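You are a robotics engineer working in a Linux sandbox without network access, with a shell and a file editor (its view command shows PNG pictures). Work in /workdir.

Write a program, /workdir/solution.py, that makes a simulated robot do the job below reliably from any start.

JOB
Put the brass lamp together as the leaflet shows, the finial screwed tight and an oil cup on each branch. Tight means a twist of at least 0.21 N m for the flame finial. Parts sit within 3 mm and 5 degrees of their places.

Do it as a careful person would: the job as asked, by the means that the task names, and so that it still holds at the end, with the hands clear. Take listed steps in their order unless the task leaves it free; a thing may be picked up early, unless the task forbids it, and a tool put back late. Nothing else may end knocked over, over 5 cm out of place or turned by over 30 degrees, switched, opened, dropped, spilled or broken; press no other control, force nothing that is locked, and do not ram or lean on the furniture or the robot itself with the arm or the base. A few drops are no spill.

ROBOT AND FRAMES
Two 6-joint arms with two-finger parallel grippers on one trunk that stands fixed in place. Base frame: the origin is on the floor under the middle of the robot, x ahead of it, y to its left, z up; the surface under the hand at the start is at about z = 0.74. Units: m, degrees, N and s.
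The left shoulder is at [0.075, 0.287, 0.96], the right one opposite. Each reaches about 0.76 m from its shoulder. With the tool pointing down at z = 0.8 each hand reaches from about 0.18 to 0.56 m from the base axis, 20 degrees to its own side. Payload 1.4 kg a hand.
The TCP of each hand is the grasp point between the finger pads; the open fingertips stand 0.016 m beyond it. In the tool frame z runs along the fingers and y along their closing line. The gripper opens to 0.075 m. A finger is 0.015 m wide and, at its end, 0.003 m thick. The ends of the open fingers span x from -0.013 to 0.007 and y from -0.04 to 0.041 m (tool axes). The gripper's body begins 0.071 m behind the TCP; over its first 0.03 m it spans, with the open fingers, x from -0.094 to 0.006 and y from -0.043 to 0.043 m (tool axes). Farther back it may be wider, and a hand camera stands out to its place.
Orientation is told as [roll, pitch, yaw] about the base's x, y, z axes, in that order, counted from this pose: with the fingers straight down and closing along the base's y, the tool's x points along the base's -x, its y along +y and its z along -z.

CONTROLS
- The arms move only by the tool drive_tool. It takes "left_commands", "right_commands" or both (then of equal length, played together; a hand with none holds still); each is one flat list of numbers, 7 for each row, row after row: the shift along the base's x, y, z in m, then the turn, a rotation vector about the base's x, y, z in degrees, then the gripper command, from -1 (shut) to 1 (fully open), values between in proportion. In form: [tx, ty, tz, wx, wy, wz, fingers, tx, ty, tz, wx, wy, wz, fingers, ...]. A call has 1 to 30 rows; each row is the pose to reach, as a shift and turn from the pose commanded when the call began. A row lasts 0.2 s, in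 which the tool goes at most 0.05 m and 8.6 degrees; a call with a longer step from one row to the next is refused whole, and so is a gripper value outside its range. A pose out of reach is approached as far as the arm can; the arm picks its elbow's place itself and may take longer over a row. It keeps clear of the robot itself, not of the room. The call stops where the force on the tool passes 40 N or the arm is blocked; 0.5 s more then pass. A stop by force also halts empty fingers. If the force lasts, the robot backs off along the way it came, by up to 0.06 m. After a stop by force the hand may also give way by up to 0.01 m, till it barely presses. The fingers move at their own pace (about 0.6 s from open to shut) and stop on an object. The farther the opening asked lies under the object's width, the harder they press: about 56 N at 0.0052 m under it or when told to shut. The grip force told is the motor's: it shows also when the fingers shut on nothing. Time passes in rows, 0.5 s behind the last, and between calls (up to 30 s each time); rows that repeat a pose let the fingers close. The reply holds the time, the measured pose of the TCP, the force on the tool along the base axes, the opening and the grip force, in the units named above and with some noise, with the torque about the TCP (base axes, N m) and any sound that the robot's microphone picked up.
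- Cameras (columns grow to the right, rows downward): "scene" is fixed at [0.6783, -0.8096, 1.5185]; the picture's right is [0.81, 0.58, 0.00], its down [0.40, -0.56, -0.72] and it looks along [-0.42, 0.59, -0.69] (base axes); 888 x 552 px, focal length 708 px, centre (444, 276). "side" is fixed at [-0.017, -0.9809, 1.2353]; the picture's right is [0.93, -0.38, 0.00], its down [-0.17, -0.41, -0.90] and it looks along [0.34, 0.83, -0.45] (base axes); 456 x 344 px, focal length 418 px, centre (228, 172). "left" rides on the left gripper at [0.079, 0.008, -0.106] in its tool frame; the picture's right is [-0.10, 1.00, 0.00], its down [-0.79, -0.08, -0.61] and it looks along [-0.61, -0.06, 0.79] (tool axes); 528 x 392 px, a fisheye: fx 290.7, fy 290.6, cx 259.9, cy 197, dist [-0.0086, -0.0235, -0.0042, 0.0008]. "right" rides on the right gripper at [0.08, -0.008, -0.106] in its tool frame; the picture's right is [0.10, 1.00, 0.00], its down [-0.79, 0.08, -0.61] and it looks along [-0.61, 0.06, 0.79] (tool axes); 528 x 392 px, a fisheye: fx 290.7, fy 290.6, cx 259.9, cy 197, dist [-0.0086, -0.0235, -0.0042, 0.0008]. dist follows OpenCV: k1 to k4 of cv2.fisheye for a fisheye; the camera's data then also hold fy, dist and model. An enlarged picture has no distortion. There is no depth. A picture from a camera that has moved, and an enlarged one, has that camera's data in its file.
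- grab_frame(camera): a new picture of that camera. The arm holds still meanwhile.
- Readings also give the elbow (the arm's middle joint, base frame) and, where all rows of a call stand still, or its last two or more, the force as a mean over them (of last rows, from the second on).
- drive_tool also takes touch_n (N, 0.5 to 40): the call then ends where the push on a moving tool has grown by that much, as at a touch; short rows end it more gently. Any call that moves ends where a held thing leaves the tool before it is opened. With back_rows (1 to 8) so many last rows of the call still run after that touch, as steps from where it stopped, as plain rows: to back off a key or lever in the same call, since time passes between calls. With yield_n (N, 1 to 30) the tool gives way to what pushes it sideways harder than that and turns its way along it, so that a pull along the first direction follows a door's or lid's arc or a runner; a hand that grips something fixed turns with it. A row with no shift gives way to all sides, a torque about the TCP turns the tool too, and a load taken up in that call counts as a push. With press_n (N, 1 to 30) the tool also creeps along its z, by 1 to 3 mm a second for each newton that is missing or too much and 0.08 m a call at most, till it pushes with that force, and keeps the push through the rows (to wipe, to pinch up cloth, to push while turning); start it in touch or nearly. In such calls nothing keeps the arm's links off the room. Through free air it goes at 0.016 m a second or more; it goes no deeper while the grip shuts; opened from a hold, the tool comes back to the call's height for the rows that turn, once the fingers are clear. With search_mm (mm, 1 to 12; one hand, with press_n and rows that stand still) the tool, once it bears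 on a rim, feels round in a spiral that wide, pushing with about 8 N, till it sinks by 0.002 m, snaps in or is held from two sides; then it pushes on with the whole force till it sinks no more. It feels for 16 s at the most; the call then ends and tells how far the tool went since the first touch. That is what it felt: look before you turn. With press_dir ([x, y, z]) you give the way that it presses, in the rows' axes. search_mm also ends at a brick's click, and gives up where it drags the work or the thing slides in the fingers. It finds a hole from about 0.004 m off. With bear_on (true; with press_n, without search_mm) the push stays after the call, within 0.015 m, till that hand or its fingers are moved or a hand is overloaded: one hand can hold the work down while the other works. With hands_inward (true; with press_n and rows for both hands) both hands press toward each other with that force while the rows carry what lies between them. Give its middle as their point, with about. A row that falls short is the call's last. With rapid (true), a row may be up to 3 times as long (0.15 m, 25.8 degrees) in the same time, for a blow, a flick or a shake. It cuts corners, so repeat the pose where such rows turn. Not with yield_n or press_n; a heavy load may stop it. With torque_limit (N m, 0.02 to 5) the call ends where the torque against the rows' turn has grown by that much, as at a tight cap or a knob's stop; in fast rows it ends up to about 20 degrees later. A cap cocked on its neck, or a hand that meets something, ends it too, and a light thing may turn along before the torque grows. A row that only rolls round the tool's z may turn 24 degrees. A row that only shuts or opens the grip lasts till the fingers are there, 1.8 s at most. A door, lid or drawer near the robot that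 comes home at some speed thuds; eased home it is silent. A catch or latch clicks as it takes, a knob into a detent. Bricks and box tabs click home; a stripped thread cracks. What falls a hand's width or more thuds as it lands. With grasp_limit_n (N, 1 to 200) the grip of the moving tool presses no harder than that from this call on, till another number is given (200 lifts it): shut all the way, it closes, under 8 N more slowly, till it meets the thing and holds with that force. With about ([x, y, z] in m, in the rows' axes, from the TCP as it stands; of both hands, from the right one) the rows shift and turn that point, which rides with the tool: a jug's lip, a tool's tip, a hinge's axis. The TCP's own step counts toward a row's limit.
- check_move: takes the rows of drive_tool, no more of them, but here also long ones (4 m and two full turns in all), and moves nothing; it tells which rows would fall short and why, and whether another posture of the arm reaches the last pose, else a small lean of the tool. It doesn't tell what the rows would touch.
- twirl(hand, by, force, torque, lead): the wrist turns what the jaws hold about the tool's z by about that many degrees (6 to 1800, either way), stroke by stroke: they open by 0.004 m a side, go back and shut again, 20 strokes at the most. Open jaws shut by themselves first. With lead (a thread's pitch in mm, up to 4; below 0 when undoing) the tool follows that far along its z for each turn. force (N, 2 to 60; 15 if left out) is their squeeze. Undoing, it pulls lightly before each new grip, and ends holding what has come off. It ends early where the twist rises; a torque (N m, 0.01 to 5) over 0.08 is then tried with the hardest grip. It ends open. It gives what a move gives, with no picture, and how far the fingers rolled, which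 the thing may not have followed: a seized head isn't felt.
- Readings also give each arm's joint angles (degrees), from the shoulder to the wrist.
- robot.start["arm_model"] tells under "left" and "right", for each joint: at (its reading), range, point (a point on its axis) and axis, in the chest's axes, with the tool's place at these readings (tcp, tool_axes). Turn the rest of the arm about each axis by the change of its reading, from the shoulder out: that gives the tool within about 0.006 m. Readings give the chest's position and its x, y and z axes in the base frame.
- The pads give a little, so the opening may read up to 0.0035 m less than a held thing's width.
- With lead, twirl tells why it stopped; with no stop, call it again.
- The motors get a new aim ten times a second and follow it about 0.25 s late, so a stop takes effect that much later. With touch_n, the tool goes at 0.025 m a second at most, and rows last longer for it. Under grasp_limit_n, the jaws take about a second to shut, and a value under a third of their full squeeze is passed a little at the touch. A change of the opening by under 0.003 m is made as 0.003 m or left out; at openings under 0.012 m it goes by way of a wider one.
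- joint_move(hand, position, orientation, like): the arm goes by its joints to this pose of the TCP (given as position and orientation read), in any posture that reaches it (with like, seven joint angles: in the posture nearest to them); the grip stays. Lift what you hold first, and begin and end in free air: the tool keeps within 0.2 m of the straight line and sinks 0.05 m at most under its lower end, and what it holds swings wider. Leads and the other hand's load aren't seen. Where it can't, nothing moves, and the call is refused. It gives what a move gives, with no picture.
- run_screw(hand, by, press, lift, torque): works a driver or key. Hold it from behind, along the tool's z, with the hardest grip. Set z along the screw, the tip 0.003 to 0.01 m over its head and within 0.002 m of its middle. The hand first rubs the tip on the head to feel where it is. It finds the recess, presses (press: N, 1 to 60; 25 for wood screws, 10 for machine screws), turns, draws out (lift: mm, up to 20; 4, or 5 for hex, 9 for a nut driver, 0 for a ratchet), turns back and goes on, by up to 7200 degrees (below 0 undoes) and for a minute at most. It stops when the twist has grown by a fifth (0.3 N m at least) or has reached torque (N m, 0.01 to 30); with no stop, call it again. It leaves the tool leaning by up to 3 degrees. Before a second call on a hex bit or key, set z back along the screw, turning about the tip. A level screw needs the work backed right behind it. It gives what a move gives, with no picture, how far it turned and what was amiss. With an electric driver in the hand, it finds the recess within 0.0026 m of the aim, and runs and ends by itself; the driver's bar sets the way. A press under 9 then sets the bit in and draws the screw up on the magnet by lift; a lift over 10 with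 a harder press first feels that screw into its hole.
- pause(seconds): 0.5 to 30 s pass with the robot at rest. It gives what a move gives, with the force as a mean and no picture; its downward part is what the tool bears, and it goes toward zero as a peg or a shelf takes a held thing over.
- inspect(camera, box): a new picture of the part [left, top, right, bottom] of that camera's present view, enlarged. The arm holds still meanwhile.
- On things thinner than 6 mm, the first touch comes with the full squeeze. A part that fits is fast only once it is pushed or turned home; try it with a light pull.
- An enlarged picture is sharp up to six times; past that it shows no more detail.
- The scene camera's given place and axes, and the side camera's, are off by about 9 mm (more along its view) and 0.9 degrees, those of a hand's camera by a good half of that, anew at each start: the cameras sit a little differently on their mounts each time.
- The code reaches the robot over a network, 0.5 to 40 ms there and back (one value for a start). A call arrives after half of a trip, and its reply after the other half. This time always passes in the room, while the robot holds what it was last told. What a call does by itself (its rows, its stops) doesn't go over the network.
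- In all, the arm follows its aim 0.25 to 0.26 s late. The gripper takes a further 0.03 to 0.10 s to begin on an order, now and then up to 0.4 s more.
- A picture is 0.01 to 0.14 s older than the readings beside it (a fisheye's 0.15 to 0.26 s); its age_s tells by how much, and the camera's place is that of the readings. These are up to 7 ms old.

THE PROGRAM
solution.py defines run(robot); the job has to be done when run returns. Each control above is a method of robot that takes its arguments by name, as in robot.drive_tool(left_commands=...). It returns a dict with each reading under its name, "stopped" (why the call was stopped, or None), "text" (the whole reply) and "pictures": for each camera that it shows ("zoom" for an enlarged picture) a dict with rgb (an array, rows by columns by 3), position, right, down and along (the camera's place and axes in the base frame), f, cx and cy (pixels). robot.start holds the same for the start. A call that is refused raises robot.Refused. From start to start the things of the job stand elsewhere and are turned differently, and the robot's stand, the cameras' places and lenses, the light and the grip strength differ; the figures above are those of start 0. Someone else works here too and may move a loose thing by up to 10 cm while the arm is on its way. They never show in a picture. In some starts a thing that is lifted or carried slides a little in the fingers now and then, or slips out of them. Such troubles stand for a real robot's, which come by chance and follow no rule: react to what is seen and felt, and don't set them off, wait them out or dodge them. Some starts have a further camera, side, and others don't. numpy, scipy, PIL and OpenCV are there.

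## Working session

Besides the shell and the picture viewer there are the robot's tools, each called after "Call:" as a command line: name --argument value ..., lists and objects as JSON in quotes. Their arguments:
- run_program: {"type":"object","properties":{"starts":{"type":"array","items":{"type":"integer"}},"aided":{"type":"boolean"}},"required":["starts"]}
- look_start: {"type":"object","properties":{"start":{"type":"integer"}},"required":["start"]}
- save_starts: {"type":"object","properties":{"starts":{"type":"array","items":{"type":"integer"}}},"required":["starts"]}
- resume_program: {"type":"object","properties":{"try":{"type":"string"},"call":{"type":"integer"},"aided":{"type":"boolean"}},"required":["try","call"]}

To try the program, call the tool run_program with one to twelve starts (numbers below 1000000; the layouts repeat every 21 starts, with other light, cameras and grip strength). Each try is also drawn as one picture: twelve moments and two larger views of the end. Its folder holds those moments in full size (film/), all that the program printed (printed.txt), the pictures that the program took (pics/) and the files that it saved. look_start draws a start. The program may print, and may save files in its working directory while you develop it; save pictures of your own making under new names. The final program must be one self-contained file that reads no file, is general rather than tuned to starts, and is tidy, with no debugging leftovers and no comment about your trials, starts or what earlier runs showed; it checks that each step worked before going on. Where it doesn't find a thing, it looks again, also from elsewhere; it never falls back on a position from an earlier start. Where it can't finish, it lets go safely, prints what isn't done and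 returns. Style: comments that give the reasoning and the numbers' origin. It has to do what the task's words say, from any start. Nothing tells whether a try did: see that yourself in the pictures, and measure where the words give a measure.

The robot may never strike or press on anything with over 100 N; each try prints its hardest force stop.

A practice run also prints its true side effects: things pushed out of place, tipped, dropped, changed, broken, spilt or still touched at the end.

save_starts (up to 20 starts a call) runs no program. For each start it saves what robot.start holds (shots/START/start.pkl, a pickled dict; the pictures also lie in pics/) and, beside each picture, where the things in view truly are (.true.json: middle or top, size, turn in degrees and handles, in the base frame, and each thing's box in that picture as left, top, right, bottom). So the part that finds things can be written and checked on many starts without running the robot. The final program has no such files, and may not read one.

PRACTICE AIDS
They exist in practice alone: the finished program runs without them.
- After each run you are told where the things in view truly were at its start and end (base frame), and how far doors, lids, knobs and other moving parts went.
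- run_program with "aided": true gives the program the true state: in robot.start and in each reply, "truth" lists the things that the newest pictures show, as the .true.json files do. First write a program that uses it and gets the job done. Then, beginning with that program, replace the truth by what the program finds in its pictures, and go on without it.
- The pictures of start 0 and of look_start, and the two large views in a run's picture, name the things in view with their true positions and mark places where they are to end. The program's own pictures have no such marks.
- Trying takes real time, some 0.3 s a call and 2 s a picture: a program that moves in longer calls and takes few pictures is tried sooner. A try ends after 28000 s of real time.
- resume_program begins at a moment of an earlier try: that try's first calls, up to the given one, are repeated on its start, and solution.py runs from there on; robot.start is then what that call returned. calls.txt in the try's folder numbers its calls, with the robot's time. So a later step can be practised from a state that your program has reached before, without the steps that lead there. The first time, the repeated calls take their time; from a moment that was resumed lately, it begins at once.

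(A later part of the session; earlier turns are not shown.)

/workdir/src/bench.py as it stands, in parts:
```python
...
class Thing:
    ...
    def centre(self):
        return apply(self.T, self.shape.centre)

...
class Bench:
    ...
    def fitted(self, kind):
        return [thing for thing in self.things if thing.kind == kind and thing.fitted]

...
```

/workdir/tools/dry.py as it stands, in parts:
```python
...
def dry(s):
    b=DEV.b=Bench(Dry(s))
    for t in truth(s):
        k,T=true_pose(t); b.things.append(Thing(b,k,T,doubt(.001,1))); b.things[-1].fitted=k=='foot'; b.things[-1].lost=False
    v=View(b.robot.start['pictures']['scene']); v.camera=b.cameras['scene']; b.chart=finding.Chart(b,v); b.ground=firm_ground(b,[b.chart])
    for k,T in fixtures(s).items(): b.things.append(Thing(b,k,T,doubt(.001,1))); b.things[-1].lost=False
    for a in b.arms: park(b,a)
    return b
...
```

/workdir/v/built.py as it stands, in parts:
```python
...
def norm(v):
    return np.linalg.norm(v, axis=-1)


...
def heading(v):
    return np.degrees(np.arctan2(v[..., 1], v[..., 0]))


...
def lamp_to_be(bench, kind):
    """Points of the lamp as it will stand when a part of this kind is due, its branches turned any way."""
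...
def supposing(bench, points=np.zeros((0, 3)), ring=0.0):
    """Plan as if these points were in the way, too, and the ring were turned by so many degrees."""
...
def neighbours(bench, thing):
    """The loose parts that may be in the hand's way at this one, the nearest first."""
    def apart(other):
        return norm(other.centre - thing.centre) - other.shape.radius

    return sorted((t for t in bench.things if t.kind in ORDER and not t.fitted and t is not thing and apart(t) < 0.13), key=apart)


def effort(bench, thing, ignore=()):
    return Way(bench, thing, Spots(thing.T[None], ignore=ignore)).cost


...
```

```bash
cd /workdir; cat src/moves.py
```

```text
from plan import *


# --- Looking -------------------------------------------------------------------------------------------------

def park(bench, arm):
    if norm(difference(arm.T, arm.home)[:3]) > 0.03:
        travel(bench, arm, arm.home)


def glance(bench, camera, thing, need=0.6):
    """Measure a thing in an enlarged picture: true if it is there, false if not, None if it is out of sight."""
    reach = 3 * np.sqrt(np.trace(bench.belief.spread(thing.frame, bench.cameras[camera], thing.centre)[:3, :3]))
    return bench.measure(bench.snap(camera, thing.centre, thing.shape.radius + 0.008 + reach), thing, need=need)


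def face(bench, arm, at, subjects, worker=None, poses=()):
    """Put the hand where its camera sees the subjects (things, with the shapes to look for) round a point.

    Beside a working arm it looks across that arm's own view, as things will be at the first of the poses
    which that arm is to take, and keeps clear of all of them."""
    azimuth, dip, distance = (a.ravel() for a in np.meshgrid(np.arange(-180, 180, 12), (5, 20, 35, 50, 65),
                                                             (0.22, 0.27, 0.33, 0.42)))
    # The point is put 14 degrees off the fingers' direction: well above the fingertips in the picture.
    R, sight = tilted(azimuth, 76 - dip), tilted(azimuth, 90 - dip)[..., 2]
    T = pose(R, at - sight * distance[:, None] - R @ arm.camera.local[:3, 3])
    bound, space = strain(arm, T) + 5 * distance + np.abs(dip - 28) / 60, Space(bench, arm)
    if worker:
        centres, radii = worker.balls(worker.reach(np.array([worker.T, *poses]))[0])
        space.other = np.vstack(centres), np.tile(radii, len(centres))
        now, worker.T = worker.T, poses[0]
        bound += 2 * (unit(sight * [1, 1, 0]) @ unit((at - worker.camera.T[:3, 3]) * [1, 1, 0])) ** 2
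    targets = [(shape, thing.T, None, bench.screen(arm.camera, thing, arms=[worker] * bool(worker))) for thing, shape in subjects]
    if worker:
        worker.T = now

    def surcharge(batch):
        cost = np.where(space.clearance(arm.reach(T[batch])[0], arm.width) > 0.022, 0, np.inf)
        for k in np.flatnonzero(cost == 0):
            for target in targets:
                trace = Trace(arm.lens, T[batch[k]] @ arm.camera.local, *target)
                cost[k] += 2.5 * (1 - trace.draw() * trace.share) ** 2
        return cost

    for _ in range(3):
        place = cheapest(bound, surcharge)[1]
        if place is None:
            break
        log('face', arm.side, azimuth[place], dip[place], distance[place])  # DEV
        try:
            return travel(bench, arm, T[place])
        except Trouble:
            bound += 3 * (norm(T[:, :3, 3] - T[place][:3, 3]) < 0.08)


def whole(*things):
    return [(thing, thing.shape) for thing in things]


def compare(bench, subjects, cameras):
    """Measure things in the same pictures, where the errors of cameras and arms cancel.

    Gives, for each camera and thing, whether it was found (1), missed (-1) or out of sight (0)."""
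    middles = np.array([apply(thing.T, shape.centre) for thing, shape in subjects])
    at = middles.mean(0)
    radius = max(norm(middle - at) + shape.radius for middle, (_, shape) in zip(middles, subjects))
    found = []
    for camera in cameras:
        view = bench.snap(camera, at, radius + 0.003)
        found.append([{True: 1, False: -1, None: 0}[bench.measure(view, *subject)] for subject in subjects])
    return np.array(found)


# --- Taking a part and putting it down -----------------------------------------------------------------------

SLIDING = doubt(0.0005, 1)      # how far a part commonly creeps in the fingers on its way


def close_on(arm, thing, G, pad):
    """Shut the fingers on a thing, which they centre between them."""
    arm.grip(0.0, 200)
    off = apply(inv(arm.T), apply(thing.T @ G, pad))[1]
    thing.frame.put(shifted(thing.T, -off * arm.T[:3, 1]), doubt(0, 0), arm)
    arm.held, arm.pad, arm.span = thing, pad, max(arm.width, 0.001)
    arm.slipped(doubt([0.0015, 0.0008, 0.0015], [2.5, 4, 2.5], arm.T[:3, :3]))


def take(bench, arm, thing, k):
    """Take the thing off the table with its grip number k, and measure how it sits in the fingers."""
    grips = Grips.of(thing.kind)
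    G, width, pad = grips.T[k], grips.width[k], grips.pad[k]
    thing.failures.append((arm, G))
    on_lamp = thing.centre[2] > TABLE + 0.04
    thing.origin = thing.origin if on_lamp else thing.T
    park(bench, bench.other(arm))
    arm.grip(opened(width))
    travel(bench, arm, standoff(thing.T @ G, 0.05))
    for by, within in ((0.012, 0.003), (0.0, 0.001)):
        thing.frame.loosen(resting(0.0005, 0 if thing.kind in ROUND else 0.5))
        if not glance(bench, arm.side, thing):
            thing.lost = True
            raise Trouble(f'the {thing.kind} is not where it was')
        arm.settle(standoff(thing.T @ G, by), within, 3)
    log('before close', difference(arm.T, thing.T @ G) * 1000)  # DEV
    if norm(difference(arm.T, thing.T @ G)[:3]) > 0.005:
        raise Trouble(f'the fingers do not get round the {thing.kind}')
    DEV.width = width  # DEV
    close_on(arm, thing, G, pad)
    log('closed', arm.width * 1000, width * 1000)  # DEV
    if not 0.45 * width - 0.002 < arm.width < width + 0.006:
        thing.frame.put(thing.T, resting(0.004, 5))
        thing.lost = True
        let_go(bench, arm)
        raise Trouble(f'the fingers missed the {thing.kind}')
    # Straight up at first: a part that has stuck on the lamp has to come off its peg.
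    raised = shifted(arm.T, (0.022 if on_lamp else 0.012) * UP)
    arm.follow([raised, standoff(raised, 0.04)], 0.01)
    if not glance(bench, arm.side, thing):
        raise Trouble(f'the {thing.kind} is not in the fingers as it should be')
    log('in hand', arm.width * 1000, difference(thing.frame.local, inv(G)) * [1e3, 1e3, 1e3, 57, 57, 57])  # DEV


def let_go(bench, arm, spare=SPARE):
    """Open the fingers as far as there is room, and draw them away."""
    space = Space(bench, arm)
    widths = opened(arm.width, np.linspace(spare, 0.003, 4))
    gap = space.clearance(np.tile(arm.q, (4, 1)), widths, floor=0.005)
    arm.held = None
    arm.relax()
    arm.grip(widths[np.argmax(np.minimum(gap, 0.002))])
    withdraw(bench, arm)


def put_down(bench, arm, poses, extra=0.0):
    """Set the held thing down in the best of the poses; if it is held too badly for those, where it came from."""
    thing = arm.held
    spots = Spots(np.vstack([poses, thing.origin[None]]), np.append(extra + np.zeros(len(poses)), np.max(extra) + 3), drop=0.007)
    spot = spots.poses[best_seat(bench, arm, spots)]
    log('put down', thing.kind, spot[:3, 3] * 100, heading(spot[:3, 0]), spot[2, :3])  # DEV
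    park(bench, bench.other(arm))
    travel(bench, arm, standoff(spot @ inv(thing.frame.local), 0.045))
    arm.slipped(SLIDING)
    glance(bench, arm.side, thing)
    arm.follow([shifted(spot, 0.012 * UP) @ inv(thing.frame.local)])
    # The table is felt: the arm's height is known to a few millimetres only.
    for height in (0.004, -0.001, -0.006, -0.01):
        arm.follow([shifted(spot, height * UP) @ inv(thing.frame.local)], 0.003, free=False)
        log('   down', height * 1000, difference(thing.T, spot) * 1000, arm.force)  # DEV
        if thing.T[2, 3] - spot[2, 3] > height + 0.0045:
            break
    thing.frame.put(shifted(spot, (thing.T - spot)[:3, 3] * [1, 1, 0]), resting(0.003, 0 if thing.kind in ROUND else 4) + TEETER * (thing.kind in LYING))
    let_go(bench, arm)
    thing.lost = not glance(bench, arm.side, thing)


def relief(thing, spread):
    """A function that gives the height of a part's top at places, or the most within so many cells of them."""
    skin, cell = thing.skin(), 0.0025
    corner = skin[:, :2].min(0) - 5 * cell
    i, j = np.rint((skin[:, :2] - corner) / cell).astype(int).T
    heights = np.zeros((j.max() + 6, i.max() + 6))
    np.maximum.at(heights, (j, i), skin[:, 2])
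    heights = cv2.dilate(heights, np.ones((2 * spread + 1,) * 2))
    return lambda places: sample(heights, (places[..., :2] - corner) / cell)


def rake_strokes(bench, thing, out, length):
    """The cost, the arm and the first pose of each arm's best stroke that draws a part against a direction."""
    grid = np.arange(-0.06, 0.06, 0.004)
    tips = np.array([(x, y, 0) for x in grid for y in grid]) + [*thing.centre[:2], TABLE + 0.004]
    tips = tips[cKDTree(thing.skin()[:, :2]).query(tips[:, :2])[0] < 0.035]
    wide, narrow, finger = relief(thing, 1), relief(thing, 0), FINGER_BALLS[FINGER_BALLS[:, 2] > -0.02]

    def rise(top, T):
        """How far the finger has to rise to lie on the part."""
        centres = apply(T, finger[:, :3] * [1, 0, 1])
        return np.maximum(top(centres) - centres[..., 2] + 2 * finger[:, 3], 0).max(-1)

    for arm in bench.arms:
        azimuth = heading(thing.centre - SHOULDER[arm.side])
        if angle(out, turn(UP, azimuth)[:, 0]) > 80:        # a finger that is pushed tip first digs into the table
            continue
        R = np.array([tilted(azimuth + aside, tilt) @ turn(UP, roll)
                      for aside in (-15, 0, 15) for tilt in (35, 42, 48, 53, 57) for roll in (-90, -70, 70, 90)])
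        T, space = pose(R, tips[:, None] - R @ [0, 0, 0.016]).reshape(-1, 4, 4), Space(bench, arm, [thing], other=False)
        T = T[np.isfinite(strain(arm, T))]
        # Best is a finger that comes down beside the part, has much of it to climb, and draws through its middle.
        start = rise(wide, T)
        hook = np.min([np.max([rise(narrow, shifted(T, side * np.cross(UP, out) - s * out)) for s in (0.008, 0.015, 0.022)], 0)
                       for side in (-0.003, 0.003)], 0) - start
        bound = (start / 0.005 + 4 * np.exp(-hook / 0.004) + np.abs((apply(T, [0, 0, 0.016]) - thing.centre) @ np.cross(UP, out)) / 0.025
                 + sum(strain(arm, shifted(T, by)) for by in (0, 0.035 * UP, -length * out)) / 3 + thing.failed(arm, inv(thing.T) @ T))

        def surcharge(batch):
            way = 0.04 * UP, 0 * UP, -length / 2 * out, -length * out, 0.04 * UP - length * out
            q = arm.reach(np.array([shifted(T[batch], by) for by in way]))[0]
            return crowding(space.clearance(q, 0.0, floor=0.008).min(0), 0.003)

        cost, place = cheapest(bound, surcharge, 5, 400)
        if place:
            log('      stroke', arm.side, cost, start[place] * 1000, hook[place] * 1000, out)  # DEV
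            yield cost, arm, T[place]


def best_rake(bench, thing):
    """A stroke down a free lane, toward a place at which the part would be better to take; or None."""
    skin, others = thing.skin()[::10, :2], np.vstack([other.skin() for other in bench.things if other is not thing])
    others = cKDTree(others[others[:, 2] < TABLE + 0.03, :2])
    lengths, lanes, best = np.arange(0, 0.165, 0.01), [], (np.inf,)
    for out in circle(1, 0, 24):
        shifts = -np.outer(lengths, out)
        room = others.query(skin + shifts[:, None, :2])[0].min(1)
        far = np.min([norm((thing.centre + shifts - shoulder)[:, :2]) for shoulder in SHOULDER.values()], 0)
        free = np.flatnonzero((np.minimum.accumulate(room) > min(0.012, room[0] - 0.002)) & (far < far[0] - 0.015))
        ends = [(Way(bench, thing, Spots(there[None]), there, 6, 200).cost / 3 + 8 * lengths[k] + 10 * max(far[k] - 0.6, 0), lengths[k])
                for k in free[::-5] for there in [shifted(thing.T, shifts[k])]]
        lanes += [(*min(ends), out)] if ends else []
    for worth, length, out in sorted(lanes, key=lambda lane: lane[0]):
        if worth + 0.8 < best[0]:
            for cost, arm, T in rake_strokes(bench, thing, out, min(length, 0.06) + 0.02):
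                best = min(best, (worth + cost, arm, T, out, min(length, 0.06) + 0.02), key=lambda stroke: stroke[0])
    return best[1:]


def rake(bench, thing, arm, T, out, length):
    """Draw a part nearer that no grip can reach. With the camera turned to the side the hand can lie lower,
    and the tip of the shut fingers then gets 0.06 m farther than a pinch does."""
    log('RAKE', thing.kind, arm.side, T[:3, 3] * 100, T[2, :3], out, length * 1000)  # DEV
    hold = inv(thing.T) @ T
    thing.failures.append((arm, hold))
    park(bench, bench.other(arm))
    arm.grip(0.0)
    travel(bench, arm, shifted(T, 0.05 * UP - 0.02 * unit((T[:3, 3] - SHOULDER[arm.side]) * [1, 1, 0])))
    thing.lost = True
    if glance(bench, arm.side, thing):
        T = shifted(T, (thing.T @ hold - T)[:3, 3] * [1, 1, 0])
        arm.follow([shifted(T, 0.035 * UP)])
        arm.follow([shifted(T, -0.003 * UP)], 0.005, free=False)
        log('   raking', difference(arm.T, T) * 1000, arm.force)  # DEV
        arm.follow([shifted(T, -0.003 * UP - length * out)], 0.005, free=False)
        log('   raked', difference(arm.T, T) * 1000, arm.force)  # DEV
        arm.follow([shifted(arm.T, 0.04 * UP)], 0.008, free=False)
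        thing.frame.put(shifted(thing.T, (0.02 - length) * out), resting(0.015, 30))


# --- Fitting a part ------------------------------------------------------------------------------------------

class Fitting:
    """A held part on its way down to its seat."""

    def __init__(self, bench, arm, seats):
        j = best_seat(bench, arm, seats)
        self.bench, self.arm, self.thing, self.seats = bench, arm, arm.held, seats
        self.holder, self.place, self.depth = seats.holders[j], seats.places[j], seats.depth
        self.kind, self.aside = self.thing.kind, np.zeros(3)
        self.threads = self.kind in STACK[:-1]      # whether it goes down the rod
        self.below = self.holder if self.kind in PEGS else bench.fitted(STACK[STACK.index(self.kind) - 1])[0]
        self.subjects = [*whole(self.thing), (self.holder, self.holder.shape if self.kind in PEGS else SHAPE['tip'])]
        if self.kind == 'finial':   # little of the rod shows over the bead
            self.subjects.insert(0, *whole(self.below))
        self.cameras = [arm.side, bench.other(arm).side]

    def hand(self, height):
        """The tool's pose with the part so high above its seat."""
        return shifted(self.holder.T @ shifted(self.place, height * UP) @ inv(self.thing.frame.local), self.aside)

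    def off(self):
        return difference(self.thing.T, self.holder.T @ self.place)

    def look(self):
        """Measure the part against its seat. If no camera finds both, the hands may not be where they seem."""
        bench, mine = self.bench, np.array([thing is self.thing for thing, _ in self.subjects])
        for again in (False, True):
            found = compare(bench, self.subjects, self.cameras)
            if min(found[:, mine].min(), found[:, ~mine].max(1).min()) < 1:
                found = np.vstack([found, compare(bench, self.subjects, ['scene'])])
            part, seat = found[:, mine].max(1), found[:, ~mine].max(1)
            if np.minimum(part, seat).max() == 1 or again and found.min() == 0 and part.any() and seat.any():
                break
            if again:
                raise Trouble(f'the {self.kind} and its seat are not both to be seen')
            log('NO PAIR', found.ravel())  # DEV
            for arm in bench.arms:
                arm.mistrust(0.2)
        log('off', self.off() * [1e3, 1e3, 1e3, 57, 57, 57], 'sd', np.sqrt(np.diag(self.bench.belief.spread(self.thing.frame, self.holder.frame, self.thing.T[:3, 3]))) * [1e4, 1e4, 1e4, 570, 570, 570])  # DEV

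    def approach(self):
        bench, arm, low = self.bench, self.arm, self.hand(self.depth * (self.kind == 'finial'))
        travel(bench, arm, self.hand(self.depth + 0.02))
        mouth = apply(self.holder.T @ self.place, [0, 0, self.depth * (self.kind != 'branch')])
        face(bench, bench.other(arm), mouth, self.subjects + whole(self.below) * self.threads, arm,
             [self.hand(self.depth + 0.003), swung(low, arm.pad, self.seats.swing(low, arm.pad))])
        self.take_bearings(SLIDING)

    def take_bearings(self, sliding):
        """The rod looks much the same at any height, so the cameras first find the part that is on it."""
        self.arm.slipped(sliding)
        if self.threads:
            compare(self.bench, whole(self.below), self.cameras)
        self.look()

    def line_up(self):
        """Hold the part 3 mm over the mouth, till fresh pictures show it there. Each move of the arm
        scatters by about 0.6 mm, so it is no use asking for much less."""
        self.aside = np.zeros(3)
        for _ in range(4):
            self.arm.settle(self.hand(self.depth + 0.003), 0.001)
            self.arm.slipped(SLIDING / 9)
            self.look()
            if norm(self.off()[:2]) < 0.0012 and self.off()[2] < self.depth + 0.005:
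                break

    def sink(self, height, stir=0.0):
        """Aim the part at a height above its seat, rubbing it round a circle of radius stir on the way."""
        round_trip = shifted(self.hand(height), circle(stir, 0, 10)[[*range(10), 0]]) if stir else []
        self.arm.follow([*round_trip, self.hand(height)], 0.01 if stir else 0.002, free=False)
        log('   sink', height * 1000, stir * 1000, self.off() * [1e3, 1e3, 1e3, 57, 57, 57], self.arm.force)  # DEV

    def work_down(self, height, stirs=(0.002, 0.0035, 0.0035)):
        """Take the part down to that height, feeling for the way where it catches; false if it stays caught.

        It is never aimed more than 7 mm under where it is, so the soft arm presses with 3 or 4 N at most."""
        left = list(stirs)
        while self.off()[2] > height + 0.0015:
            before = self.off()[2]
            aim = max(before - 0.007, height - 0.003)
            self.sink(aim)
            while self.off()[2] > max(before - 0.003, height + 0.0015):
                if not left:
                    return False
                self.sink(aim, left.pop(0))
        return True

    def enter(self):
        """Get the part well on its way: on the rod, past the step where the thread ends, 14 mm down. The
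        finial drops 3.5 mm before it meets the thread, and there it stands by itself."""
        way_in = {'branch': 0.008, 'cup': 0.006, 'finial': 0.003}.get(self.kind, 0.02)
        for _ in range(4):
            self.line_up()
            if self.work_down(max(self.depth - way_in, 0.001)):
                if self.kind != 'finial':
                    return
                self.arm.slipped(SLIDING)
                self.look()
                if self.off()[2] < self.depth - 0.0015 and norm(self.off()[:2]) < 0.002:
                    return
            self.sink(max(self.depth, self.off()[2]) + 0.006)
            for arm in self.bench.arms:
                arm.mistrust(0.05)
            self.take_bearings(9 * SLIDING)
        raise Trouble(f'the {self.kind} does not go on')

    def lower(self):
        """Let a part down the rod as far as the hand can go. Before the rod's tip meets the palm, the hand
        swings down round its pinch, in a grip so light that the part stays upright."""
        arm, space = self.arm, Space(self.bench, self.arm)
        swing, done = self.seats.swing(self.hand(0), arm.pad), 0.0

        def go(height, degrees):
            T = swung(self.hand(height), arm.pad, degrees)
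            q, room = arm.reach(T)
            if room < 1 or space.clearance(q, arm.width) < 0.001:
                return False
            arm.follow([T], 0.008, free=False)
            error = difference(arm.T, T)
            log('   lowered', height * 1000, degrees, error * 1000, arm.force)  # DEV
            self.aside += 0.6 * error[:3] * [1, 1, 0]   # where the rod pushes the hand, it gives way
            return error[2] < 0.007 and norm(error[3:]) < 0.05

        for height in np.linspace(self.off()[2], -0.001, int(self.off()[2] / 0.018) + 2)[1:]:
            if swing > 3 and not done and self.seats.swing(self.hand(height - 0.005), arm.pad) > 0 and self.kind != 'ring':
                arm.grip(0.0, 14)
                done = swing
            if not go(height, done):
                break

    def press(self):
        """Push a branch or a cup home."""
        self.work_down(0.001)
        for beyond in (0.006, 0.014):
            self.sink(-beyond, 0.0015)
            if self.off()[2] < 0.0005:
                break

    def release(self):
        """Let go, and see whether the part sits on its seat. If it hangs near it, it is to be taken anew."""
        bench, thing, height = self.bench, self.thing, (self.depth - 0.0035) * (self.kind == 'finial')
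        rest, cov = self.seats.rest(self.holder, shifted(self.place, height * UP))
        thing.frame.put(rest, cov, self.holder.frame)
        thing.place, thing.lost = self.place, True
        let_go(bench, self.arm)
        for more in (doubt(0, 0), doubt([0.002, 0.002, 0.005], 8)):
            thing.frame.put(rest, cov + more, self.holder.frame)
            thing.lost = False
            if witnessed(bench, thing, self.below):
                thing.fitted = seated(thing)
                break
            thing.lost = True
        if not thing.fitted:
            thing.frame.put(thing.T, doubt(0.002, 2))
            raise Trouble(f'the {self.kind} is not on its seat')

    def run(self):
        try:
            self.approach()
            self.enter()
        except Trouble:
            if self.arm.holds():
                if self.off()[2] < self.depth + 0.006 and norm(self.off()[:2]) < 0.02:
                    self.arm.follow([shifted(self.arm.T, (self.depth + 0.008 - self.off()[2]) * UP)], 0.005, free=False)
                raise
            log('SLIPPED before entering', self.off() * 1000)  # DEV
            if norm(self.off()[:2]) > 0.01:
                raise
        # From here on, a part that leaves the fingers is guided to its seat.
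        with suppress(Trouble):
            if self.arm.holds() and self.kind != 'finial':
                self.press() if self.kind in PEGS else self.lower()
        self.release()


def witnessed(bench, thing, below):
    """Whether the cameras see a part on the lamp where it is thought to be; in doubt, a hand looks closely."""
    found = compare(bench, whole(below, thing), bench.cameras)[:, 1]
    if found.sum() < 2:
        face(bench, min(bench.arms, key=lambda arm: norm(SHOULDER[arm.side] - thing.centre)), thing.centre, whole(thing))
        found = np.r_[found, compare(bench, whole(below, thing), SIDES)[:, 1]]
    log('seated', thing.kind, found, (thing.frame.local[:3, 3] - thing.place[:3, 3]) * 1000, angle(thing.frame.local[:3, 2], UP))  # DEV
    return found.sum() > 0


def seated(thing):
    """Whether a part is within the 3 mm and 5 degrees of the task. The finial has its thread still to go.

    Sideways a part that is down has no play to speak of, so some error of sight is allowed for there."""
    off = (thing.frame.local[:3, 3] - thing.place[:3, 3]) * [0.6, 0.6, 0.25 if thing.kind == 'finial' else 1]
    return norm(off) < 0.0027 and angle(thing.frame.local[:3, 2], UP) < 5.5
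```

```bash
cd /workdir; cut -c1-200 v/dry18.txt | head -70; echo ......; cut -c1-200 v/dry10.txt | head -60; cat tools/dry.py
```

```text
   2 fetch dish 0.51
   2 fetch stout 0.42
   2 fetch ring 0.87
   2 fetch slim 0.25
   2 fetch bowl 0.37
   2 fetch bead 1.19
   2 fetch branch 1.32
   2 fetch cup 0.25
   2 fetch branch inf
   2 RELAY branch inf 0.0 inf None
   2       stroke right 0.49 0.0 10.59 [0.5 0.9 0. ]
   2 RAKE branch right [ 58.2 -32.6  75.7] [-0.2  0.5 -0.8] [0.5 0.9 0. ] 80.0
   6    raking [-0.  0. -3. -0.  0. -0.] [0 0 0]
   7    raked [-40.  -69.3  -3.   -0.    0.   -0. ] [0 0 0]
   8 fetch branch inf
   8 RELAY branch inf 0.0 inf None
   8       stroke right 0.55 0.0 11.16 [ 1.  -0.3  0. ]
   8 RAKE branch right [ 58.4 -37.2  75.7] [-0.2  0.5 -0.8] [ 1.  -0.3  0. ] 80.0
  12    raking [-0.  0. -3.  0.  0.  0.] [0 0 0]
  13    raked [-77.3  20.7  -3.    0.   -0.    0. ] [0 0 0]
  14 fetch branch 3.01
  14 fetch cup 0.23
  14 fetch branch inf
  14 RELAY branch inf 0.0 inf None
  14       stroke right 4.48 0.0 0.0 [1.  0.3 0. ]
  14       stroke right 1.42 0.0 26.19 [0.9 0.5 0. ]
  14       stroke right 4.59 0.0 0.0 [1. 0. 0.]
  14       stroke right 0.74 0.0 29.22 [0.7 0.7 0. ]
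  14 RAKE branch right [ 75.9 -12.2  75.3] [-0.3 -0.8 -0.5] [0.7 0.7 0. ] 80.0
  19    raking [ 0. -0. -3. -0.  0. -0.] [0 0 0]
  20    raked [-56.6 -56.6  -3.   -0.   -0.   -0. ] [0 0 0]
  21 fetch branch 1.38
  21 fetch cup 0.22
  21 fetch branch inf
  21 RELAY branch inf 0.0 inf None
  21       stroke right 4.46 0.0 0.0 [1.  0.3 0. ]
  21       stroke right 4.28 0.0 0.0 [1. 0. 0.]
  21       stroke right 4.5 0.0 0.0 [0.7 0.7 0. ]
  21       stroke right 4.32 0.0 0.0 [ 1.  -0.3  0. ]
  21       stroke right 1.47 0.0 8.32 [0.5 0.9 0. ]
  21       stroke right 3.22 0.0 6.7 [ 0.9 -0.5  0. ]
  21       stroke right 1.35 0.0 9.52 [0.3 1.  0. ]
  21       stroke right 1.48 0.0 8.95 [ 0.7 -0.7  0. ]
  21       stroke right 1.36 0.0 10.76 [0. 1. 0.]
  21 RAKE branch right [71.1 -6.5 75.5] [-0.3 -0.7 -0.7] [0.5 0.9 0. ] 40.0
  25    raking [ 0.  0. -3. -0.  0. -0.] [0 0 0]
  26    raked [-20.  -34.6  -3.   -0.   -0.   -0. ] [0 0 0]
  27 fetch branch inf
  27 RELAY branch inf 0.0 inf None
  27       stroke right 4.13 4.85 2.15 [0.7 0.7 0. ]
  27       stroke right 2.36 1.02 7.64 [ 1.  -0.3  0. ]
  27       stroke right 1.36 0.0 7.0 [0.5 0.9 0. ]
  27       stroke right 2.4 2.33 7.73 [ 0.9 -0.5  0. ]
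  27       stroke right 1.71 0.0 10.67 [0.3 1.  0. ]
  27       stroke right 1.15 0.14 9.74 [ 0.7 -0.7  0. ]
  27       stroke right 0.93 0.0 9.81 [0. 1. 0.]
  27 RAKE branch right [70.6 -1.2 75.4] [-0.3  0.8 -0.6] [0. 1. 0.] 80.0
  32    raking [-0. -0. -3. -0.  0.  0.] [0 0 0]
  33    raked [ -0. -80.  -3.  -0.   0.  -0.] [0 0 0]
  34 fetch branch inf
  34 RELAY branch inf 0.0 inf None
  34 RELAY branch inf 0.0 inf None
  34 RELAY branch inf 0.0 1.14 ('right', np.float64(0.0))
  37       settle [ 0. -0. -0.  0. -0. -0.] [-0.  0. -0.  0. -0.  0.]
  38       settle [ 0. -0. -0.  0. -0. -0.] [-0.  0. -0.  0. -0.  0.]
  38 before close [-0.  0.  0. -0.  0.  0.]
  39 closed 10.0 10.0
  40 in hand 10.0 [ 0.  0.  0.  0. -0.  0.]
  40 put down branch [37.9 12.2 75.7] 60.0 [-0.4  0.   0.9]
  43    down 4.0 [-0. -0.  4. -0.  0. -0.] [0 0 0]
......
   2 fetch dish 0.51
   2 fetch stout 0.36
   2 fetch ring 0.85
   2 fetch slim 0.24
   2 fetch bowl 0.32
   2 fetch bead 1.08
   2 fetch branch inf
   2 RELAY branch inf 0.0 inf None
   2       stroke left 0.77 0.0 10.52 [0.9 0.5 0. ]
   2       stroke right 0.84 0.0 9.5 [0.9 0.5 0. ]
   2 RAKE branch left [65.3  0.3 75.5] [-0.3 -0.7 -0.7] [0.9 0.5 0. ] 40.0
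   6    raking [-0.  0. -3.  0.  0.  0.] [0 0 0]
   7    raked [-34.6 -20.   -3.   -0.    0.   -0. ] [0 0 0]
   8 fetch branch inf
   8 RELAY branch inf 0.0 inf None
   8 RELAY dish inf 0.0 0.45 ('left', np.float64(0.0))
  11       settle [ 0. -0. -0. -0. -0.  0.] [ 0.  0. -0.  0.  0.  0.]
  12       settle [ 0. -0. -0. -0. -0. -0.] [ 0.  0. -0.  0.  0.  0.]
  12 before close [-0.  0.  0.  0.  0.  0.]
  13 closed 24.0 24.0
  14 in hand 24.0 [ 0.  0.  0.  0. -0.  0.]
  14 put down dish [56. 18. 74.] -90.0 [0. 0. 1.]
  17    down 4.0 [ 0. -0.  4.  0.  0.  0.] [0 0 0]
  18    down -1.0 [ 0. -0. -1.  0.  0.  0.] [0 0 0]
  19    down -6.0 [ 0. -0. -6.  0.  0.  0.] [0 0 0]
  20    down -10.0 [  0.  -0. -10.   0.   0.   0.] [0 0 0]
  23 fetch branch inf
  23 RELAY branch inf 0.0 inf None
  23 TROUBLE the branch is out of reach
  26 fetch branch inf
  26 RELAY branch inf 0.0 inf None
  26 TROUBLE the branch is out of reach
  28 fetch branch inf
  28 RELAY branch inf 0.0 inf None
  28 TROUBLE the branch is out of reach
  30 fetch branch inf
  30 RELAY branch inf 0.0 inf None
  30 TROUBLE the branch is out of reach
  32 fetch branch inf
  32 RELAY branch inf 0.0 inf None
  32 TROUBLE the branch is out of reach
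  34 fetch branch inf
  34 RELAY branch inf 0.0 inf None
  34 TROUBLE the branch is out of reach
  36 fetch cup 0.32
  36 fetch branch 3.02
  36 fetch cup 0.22
  36 fetch branch 0.36
  36 fetch cup 0.25
  36 fetch branch inf
  36 RELAY branch inf 0.0 inf None
  36       stroke right 0.55 0.0 16.17 [1.  0.3 0. ]
  36 RAKE branch right [ 64.7 -37.9  75.7] [-0.2  0.5 -0.8] [1.  0.3 0. ] 80.0
  40    raking [-0.  0. -3. -0.  0. -0.] [0 0 0]
  41    raked [-77.3 -20.7  -3.   -0.    0.    0. ] [0 0 0]
  42 fetch branch inf
  42 RELAY branch inf 0.0 inf None
  42       stroke right 0.88 0.0 9.96 [1.  0.3 0. ]
  42 RAKE branch right [ 59.8 -38.5  75.7] [-0.2 -0.5 -0.8] [1.  0.3 0. ] 80.0
  46    raking [ 0.  0. -3.  0.  0.  0.] [0 0 0]
"""Kinematic dry run: perfect arms, no pictures."""
from sim0 import *
import warnings; warnings.simplefilter("ignore")
import finding, job, exp, dev, moves, turns
from job import *
class Dry:
    Refused=RuntimeError
    def __init__(self,s):
        self.start=pickle.load(open(f'/workdir/shots/{s}/start.pkl','rb')); self.T={a:read_pose(self.start,a) for a in SIDES}; self.w={a:.075 for a in SIDES}; self.n=0
    def check_move(self,**kw): return {}
    def drive_tool(self,**kw):
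        self.n+=1; DEV.calls+=1
        for a in SIDES:
            if a+'_commands' in kw:
                r=np.reshape(kw[a+'_commands'],(-1,7))[-1]; self.T[a]=nudged(self.T[a],np.r_[r[:3],np.radians(r[3:6])])
                self.w[a]=(r[6]+1)*.0375 if r[6]>-1 else DEV.width if 'grasp_limit_n' in kw else self.w[a]*(r[6]>-1 or DEV.b.arms[a=='right'].held is not None)
        out={'stopped':None,'text':''}
        for a in SIDES:
            out.update({a+'_position':self.T[a][:3,3],a+'_orientation':Rotation.from_matrix(self.T[a][:3,:3]@DOWN).as_euler('xyz',degrees=True),a+'_grip_width':self.w[a],a+'_contact_force':[0,0,0],a+'_ft_torque':[0,0,0]})
        return out
Arm.FRICTION=np.zeros(6); Arm.BACKLASH=0; WEIGHT.update({k:0 for k in WEIGHT})
Bench.snap=lambda *a,**k:None
Bench.measure=lambda *a,**k:True
Spanner.run=lambda s:(s.rehearse(),withdraw(s.bench,s.arm),setattr(s.bench,'tight',True),s.finial.frame.put(s.foot.T@s.finial.place,doubt(.001,1),s.foot.frame))
DEV.save=lambda b:None
def found(b):
    for t in b.lost(): t.lost=False
job.find_all=found; job.review=lambda *a:None; job.Chart=lambda *a:None
def fixtures(s):
    f='/workdir/v/fix%d.pkl'%(s%21)
    return pickle.load(open(f,'rb'))
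def dry(s):
    b=DEV.b=Bench(Dry(s))
    for t in truth(s):
        k,T=true_pose(t); b.things.append(Thing(b,k,T,doubt(.001,1))); b.things[-1].fitted=k=='foot'; b.things[-1].lost=False
    v=View(b.robot.start['pictures']['scene']); v.camera=b.cameras['scene']; b.chart=finding.Chart(b,v); b.ground=firm_ground(b,[b.chart])
    for k,T in fixtures(s).items(): b.things.append(Thing(b,k,T,doubt(.001,1))); b.things[-1].lost=False
    for a in b.arms: park(b,a)
    return b
def cheat(b,thing):
    s=seats_for(b,thing.kind); thing.frame.put(s.poses[0],doubt(.001,1),s.holders[0].frame); thing.fitted=True
    for a in b.arms: a.held=None
if __name__=='__main__':
    for s in map(int,sys.argv[1:]) if sys.argv[1:] else range(21):
        DEV.on=True; DEV.f=open('/workdir/v/dry%d.txt'%s,'w'); DEV.calls=0
        b=dry(s); t0=time.time(); end='ok'
        try: assemble(b); end='ok' if not steps_left(b) else 'LEFT '+steps_left(b)[0][0]
        except Trouble as e: end='FAILED %s'%e
        out=[]
        for l in open('/workdir/v/dry%d.txt'%s):
            w=l.split()[1:]
            if w[0]=='PLAN': out.append(w[1][:2]+w[2][:3]+('@'+w[-1] if w[-1]!='0' else ''))
            elif w[0]=='RELAY': out.append('R(%s %s)'%(w[1][:2],w[3][:3]))
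            elif w[0] in('RAKE','FORK'): out.append(w[0].lower())
            elif w[0]=='TROUBLE': out.append('['+' '.join(w[1:6])+']')
        print(s,'%ds'%(time.time()-t0),b.robot.n,end,' '.join(out)[:420],flush=True)
```

```bash
cd /workdir/tools; cat > t15.py <<'E'
from dry import *
import sys
for s in (10,18,1,2,4,7,15,17,20):
    DEV.on=False
    b=dry(s)
    foot=b.fitted('foot')[0]
    print('layout',s,'foot',np.round(foot.T[:2,3]*100,1))
    for t in b.things:
        if t.kind=='branch' or (t.kind in ORDER and t.centre[0]>0.6):
            far=min(norm((t.centre-sh)[:2]) for sh in SHOULDER.values())
            t0=time.time()
            c0=effort(b,t,neighbours(b,t))
            with supposing(b,lamp_to_be(b,t.kind)): c1=effort(b,t,neighbours(b,t))
            print('   ',t.kind,np.round(t.centre*100,1),'head',round(heading(t.T[:3,0])),'z',np.round(t.T[2,:3],2),'far',round(far,3),'dfoot',round(norm((t.centre-foot.T[:3,3])[:2]),3),round(c0,2),round(c1,2),round(time.time()-t0,1))
E
OMP_NUM_THREADS=1 python3 t15.py
```

```text
layout 10 foot [49.9 -4.4]
    dish [61.5 10.5 75. ] head -86 z [0. 0. 1.] far 0.588 dfoot 0.189 0.51 0.51 0.2
    slim [63.8 29.6 76.5] head -87 z [0. 0. 1.] far 0.578 dfoot 0.367 0.24 0.24 0.1
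    branch [63.7 -1.8 74.8] head -39 z [0.1 1.  0. ] far 0.643 dfoot 0.141 inf inf 1.6
    branch [37.2 -1.4 74.8] head -77 z [0.1 1.  0. ] far 0.423 dfoot 0.131 1.72 3.02 0.0
    branch [ 61.4 -26.8  76.6] head 161 z [0.1 0.  1. ] far 0.555 dfoot 0.252 0.36 0.36 0.1
    branch [ 60.8 -39.8  74.8] head 65 z [0.1 1.  0. ] far 0.557 dfoot 0.37 inf inf 0.0
layout 18 foot [49.7  4.6]
    dish [65.2 23.6 75. ] head -28 z [0. 0. 1.] far 0.595 dfoot 0.245 0.51 0.51 0.0
    stout [64.1  6.3 76. ] head -92 z [0. 0. 1.] far 0.627 dfoot 0.145 0.42 0.42 0.1
    bowl [65.7 44.9 75.3] head 174 z [0. 0. 1.] far 0.615 dfoot 0.434 0.37 0.37 2.3
    branch [ 57.7 -10.1  75.2] head 8 z [-0.4  0.   0.9] far 0.554 dfoot 0.167 1.32 1.32 0.1
    branch [ 59.4 -31.6  74.8] head 57 z [0.1 1.  0. ] far 0.535 dfoot 0.375 inf inf 0.0
    branch [ 74.3 -14.4  75.2] head -31 z [-0.4  0.   0.9] far 0.7 dfoot 0.311 inf inf 0.0
    branch [72.8 -4.6 74.8] head 98 z [0.1 1.  0. ] far 0.715 dfoot 0.249 inf inf 0.0
layout 1 foot [50.1  3.8]
    branch [39.3 20.7 74.8] head -4 z [0.1 1.  0. ] far 0.346 dfoot 0.2 1.89 1.89 0.0
    cup [70.7  4.5 75.4] head -139 z [0. 0. 1.] far 0.695 dfoot 0.206 3.06 inf 1.8
    branch [ 41.9 -26.3  74.8] head -1 z [0.1 1.  0. ] far 0.361 dfoot 0.312 1.69 1.69 0.0
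    cup [ 64.8 -33.   75.4] head -105 z [0. 0. 1.] far 0.588 dfoot 0.396 0.23 0.23 0.1
    branch [ 51.3 -17.1  76.6] head 10 z [0.1 0.  1. ] far 0.471 dfoot 0.209 0.25 0.25 0.1
    branch [ 43.2 -18.4  74.8] head -159 z [0.1 1.  0. ] far 0.39 dfoot 0.232 1.77 1.77 0.0
    finial [ 70.  -18.4  74.9] head -1 z [ 0.   1.  -0.2] far 0.65 dfoot 0.298 inf inf 1.9
layout 2 foot [45.  9.]
    branch [ 33.7 -27.6  74.8] head 28 z [0.1 1.  0. ] far 0.278 dfoot 0.384 2.22 2.22 0.0
    cup [ 61.9 -25.8  75.4] head -134 z [0. 0. 1.] far 0.56 dfoot 0.387 0.21 0.21 0.0
    branch [ 43.9 -25.2  74.8] head -2 z [0.1 1.  0. ] far 0.382 dfoot 0.343 1.68 1.68 0.0
    branch [34.4  7.3 74.8] head -93 z [0.1 1.  0. ] far 0.363 dfoot 0.108 inf inf 0.0
    branch [38.9 -9.5 74.8] head 131 z [0.1 1.  0. ] far 0.387 dfoot 0.195 2.63 inf 0.0
    cup [72.9 -4.1 75.4] head 10 z [0. 0. 1.] far 0.717 dfoot 0.308 3.35 3.35 0.1
    finial [64.  13.9 74.9] head 178 z [ 0.   1.  -0.2] far 0.602 dfoot 0.196 1.66 1.66 0.0
layout 4 foot [48.5  4.2]
    ring [66.  37.4 74.9] head 115 z [0. 0. 1.] far 0.605 dfoot 0.375 0.98 0.98 0.1
    branch [ 41.6 -27.8  74.8] head 111 z [0.1 1.  0. ] far 0.357 dfoot 0.327 2.59 2.59 0.0
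    branch [ 63.  -12.8  76.6] head -126 z [0.1 0.  1. ] far 0.595 dfoot 0.223 1.0 1.0 0.1
    branch [ 39.1 -10.8  74.8] head -125 z [0.1 1.  0. ] far 0.382 dfoot 0.178 1.78 1.78 0.0
    branch [72.5 -0.7 74.8] head -59 z [0.1 1.  0. ] far 0.726 dfoot 0.244 inf inf 0.0
    finial [69.1 20.1 74.9] head 95 z [ 0.   1.  -0.2] far 0.639 dfoot 0.26 0.63 0.63 0.1
layout 7 foot [45.1  4.6]
    branch [34.8 17.5 74.8] head -3 z [0.1 1.  0. ] far 0.314 dfoot 0.165 2.14 2.14 0.0
    branch [ 31.8 -19.7  74.8] head -96 z [0.1 1.  0. ] far 0.277 dfoot 0.277 1.67 1.67 0.0
    branch [72.5 -7.2 74.8] head -168 z [0.1 1.  0. ] far 0.703 dfoot 0.298 inf inf 0.0
    branch [ 40.6 -28.9  74.8] head 101 z [0.1 1.  0. ] far 0.347 dfoot 0.338 2.58 2.58 0.0
    cup [ 68.  -19.   75.4] head 144 z [0. 0. 1.] far 0.629 dfoot 0.329 0.47 0.47 0.0
layout 15 foot [45.  9.]
    branch [ 63.  -16.2  74.8] head 67 z [0.1 1.  0. ] far 0.587 dfoot 0.31 inf inf 0.0
    branch [43.4 -8.5 74.8] head 75 z [0.1 1.  0. ] far 0.432 dfoot 0.176 inf inf 0.0
    branch [59.3 10.4 74.8] head -176 z [0.1 1.  0. ] far 0.568 dfoot 0.144 inf inf 0.0
    branch [69.   2.2 74.8] head -122 z [0.1 1.  0. ] far 0.688 dfoot 0.249 inf inf 0.0
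layout 17 foot [52.6  0.9]
    branch [ 40.2 -14.1  74.8] head 87 z [0.1 1.  0. ] far 0.378 dfoot 0.194 2.61 inf 0.0
    cup [ 66.4 -14.   75.4] head -24 z [0. 0. 1.] far 0.625 dfoot 0.203 0.41 0.41 0.1
    branch [ 48.  -15.1  75.2] head -85 z [-0.4  0.   0.9] far 0.446 dfoot 0.166 0.37 0.41 0.1
    branch [68.7 -0.4 74.8] head 72 z [0.1 1.  0. ] far 0.694 dfoot 0.162 inf inf 0.0
    branch [ 46.4 -28.3  74.8] head -1 z [0.1 1.  0. ] far 0.404 dfoot 0.299 1.73 1.73 0.0
layout 20 foot [47.8 -5.2]
    branch [ 38.6 -38.7  74.8] head -131 z [0.1 1.  0. ] far 0.338 dfoot 0.348 1.71 1.71 0.0
    cup [66.7 -5.3 75.4] head -84 z [0. 0. 1.] far 0.656 dfoot 0.189 0.54 5.53 0.1
    branch [ 73.4 -20.7  74.8] head 163 z [0.1 1.  0. ] far 0.68 dfoot 0.299 inf inf 0.0
    cup [ 69.3 -39.6  75.4] head 78 z [0. 0. 1.] far 0.641 dfoot 0.406 0.69 0.69 0.0
    branch [ 53.5 -29.3  76.7] head -11 z [0.1 0.  1. ] far 0.475 dfoot 0.248 0.92 0.92 0.1
    branch [ 41.  -53.2  74.8] head 43 z [0.1 1.  0. ] far 0.419 dfoot 0.484 2.69 2.69 0.0
```

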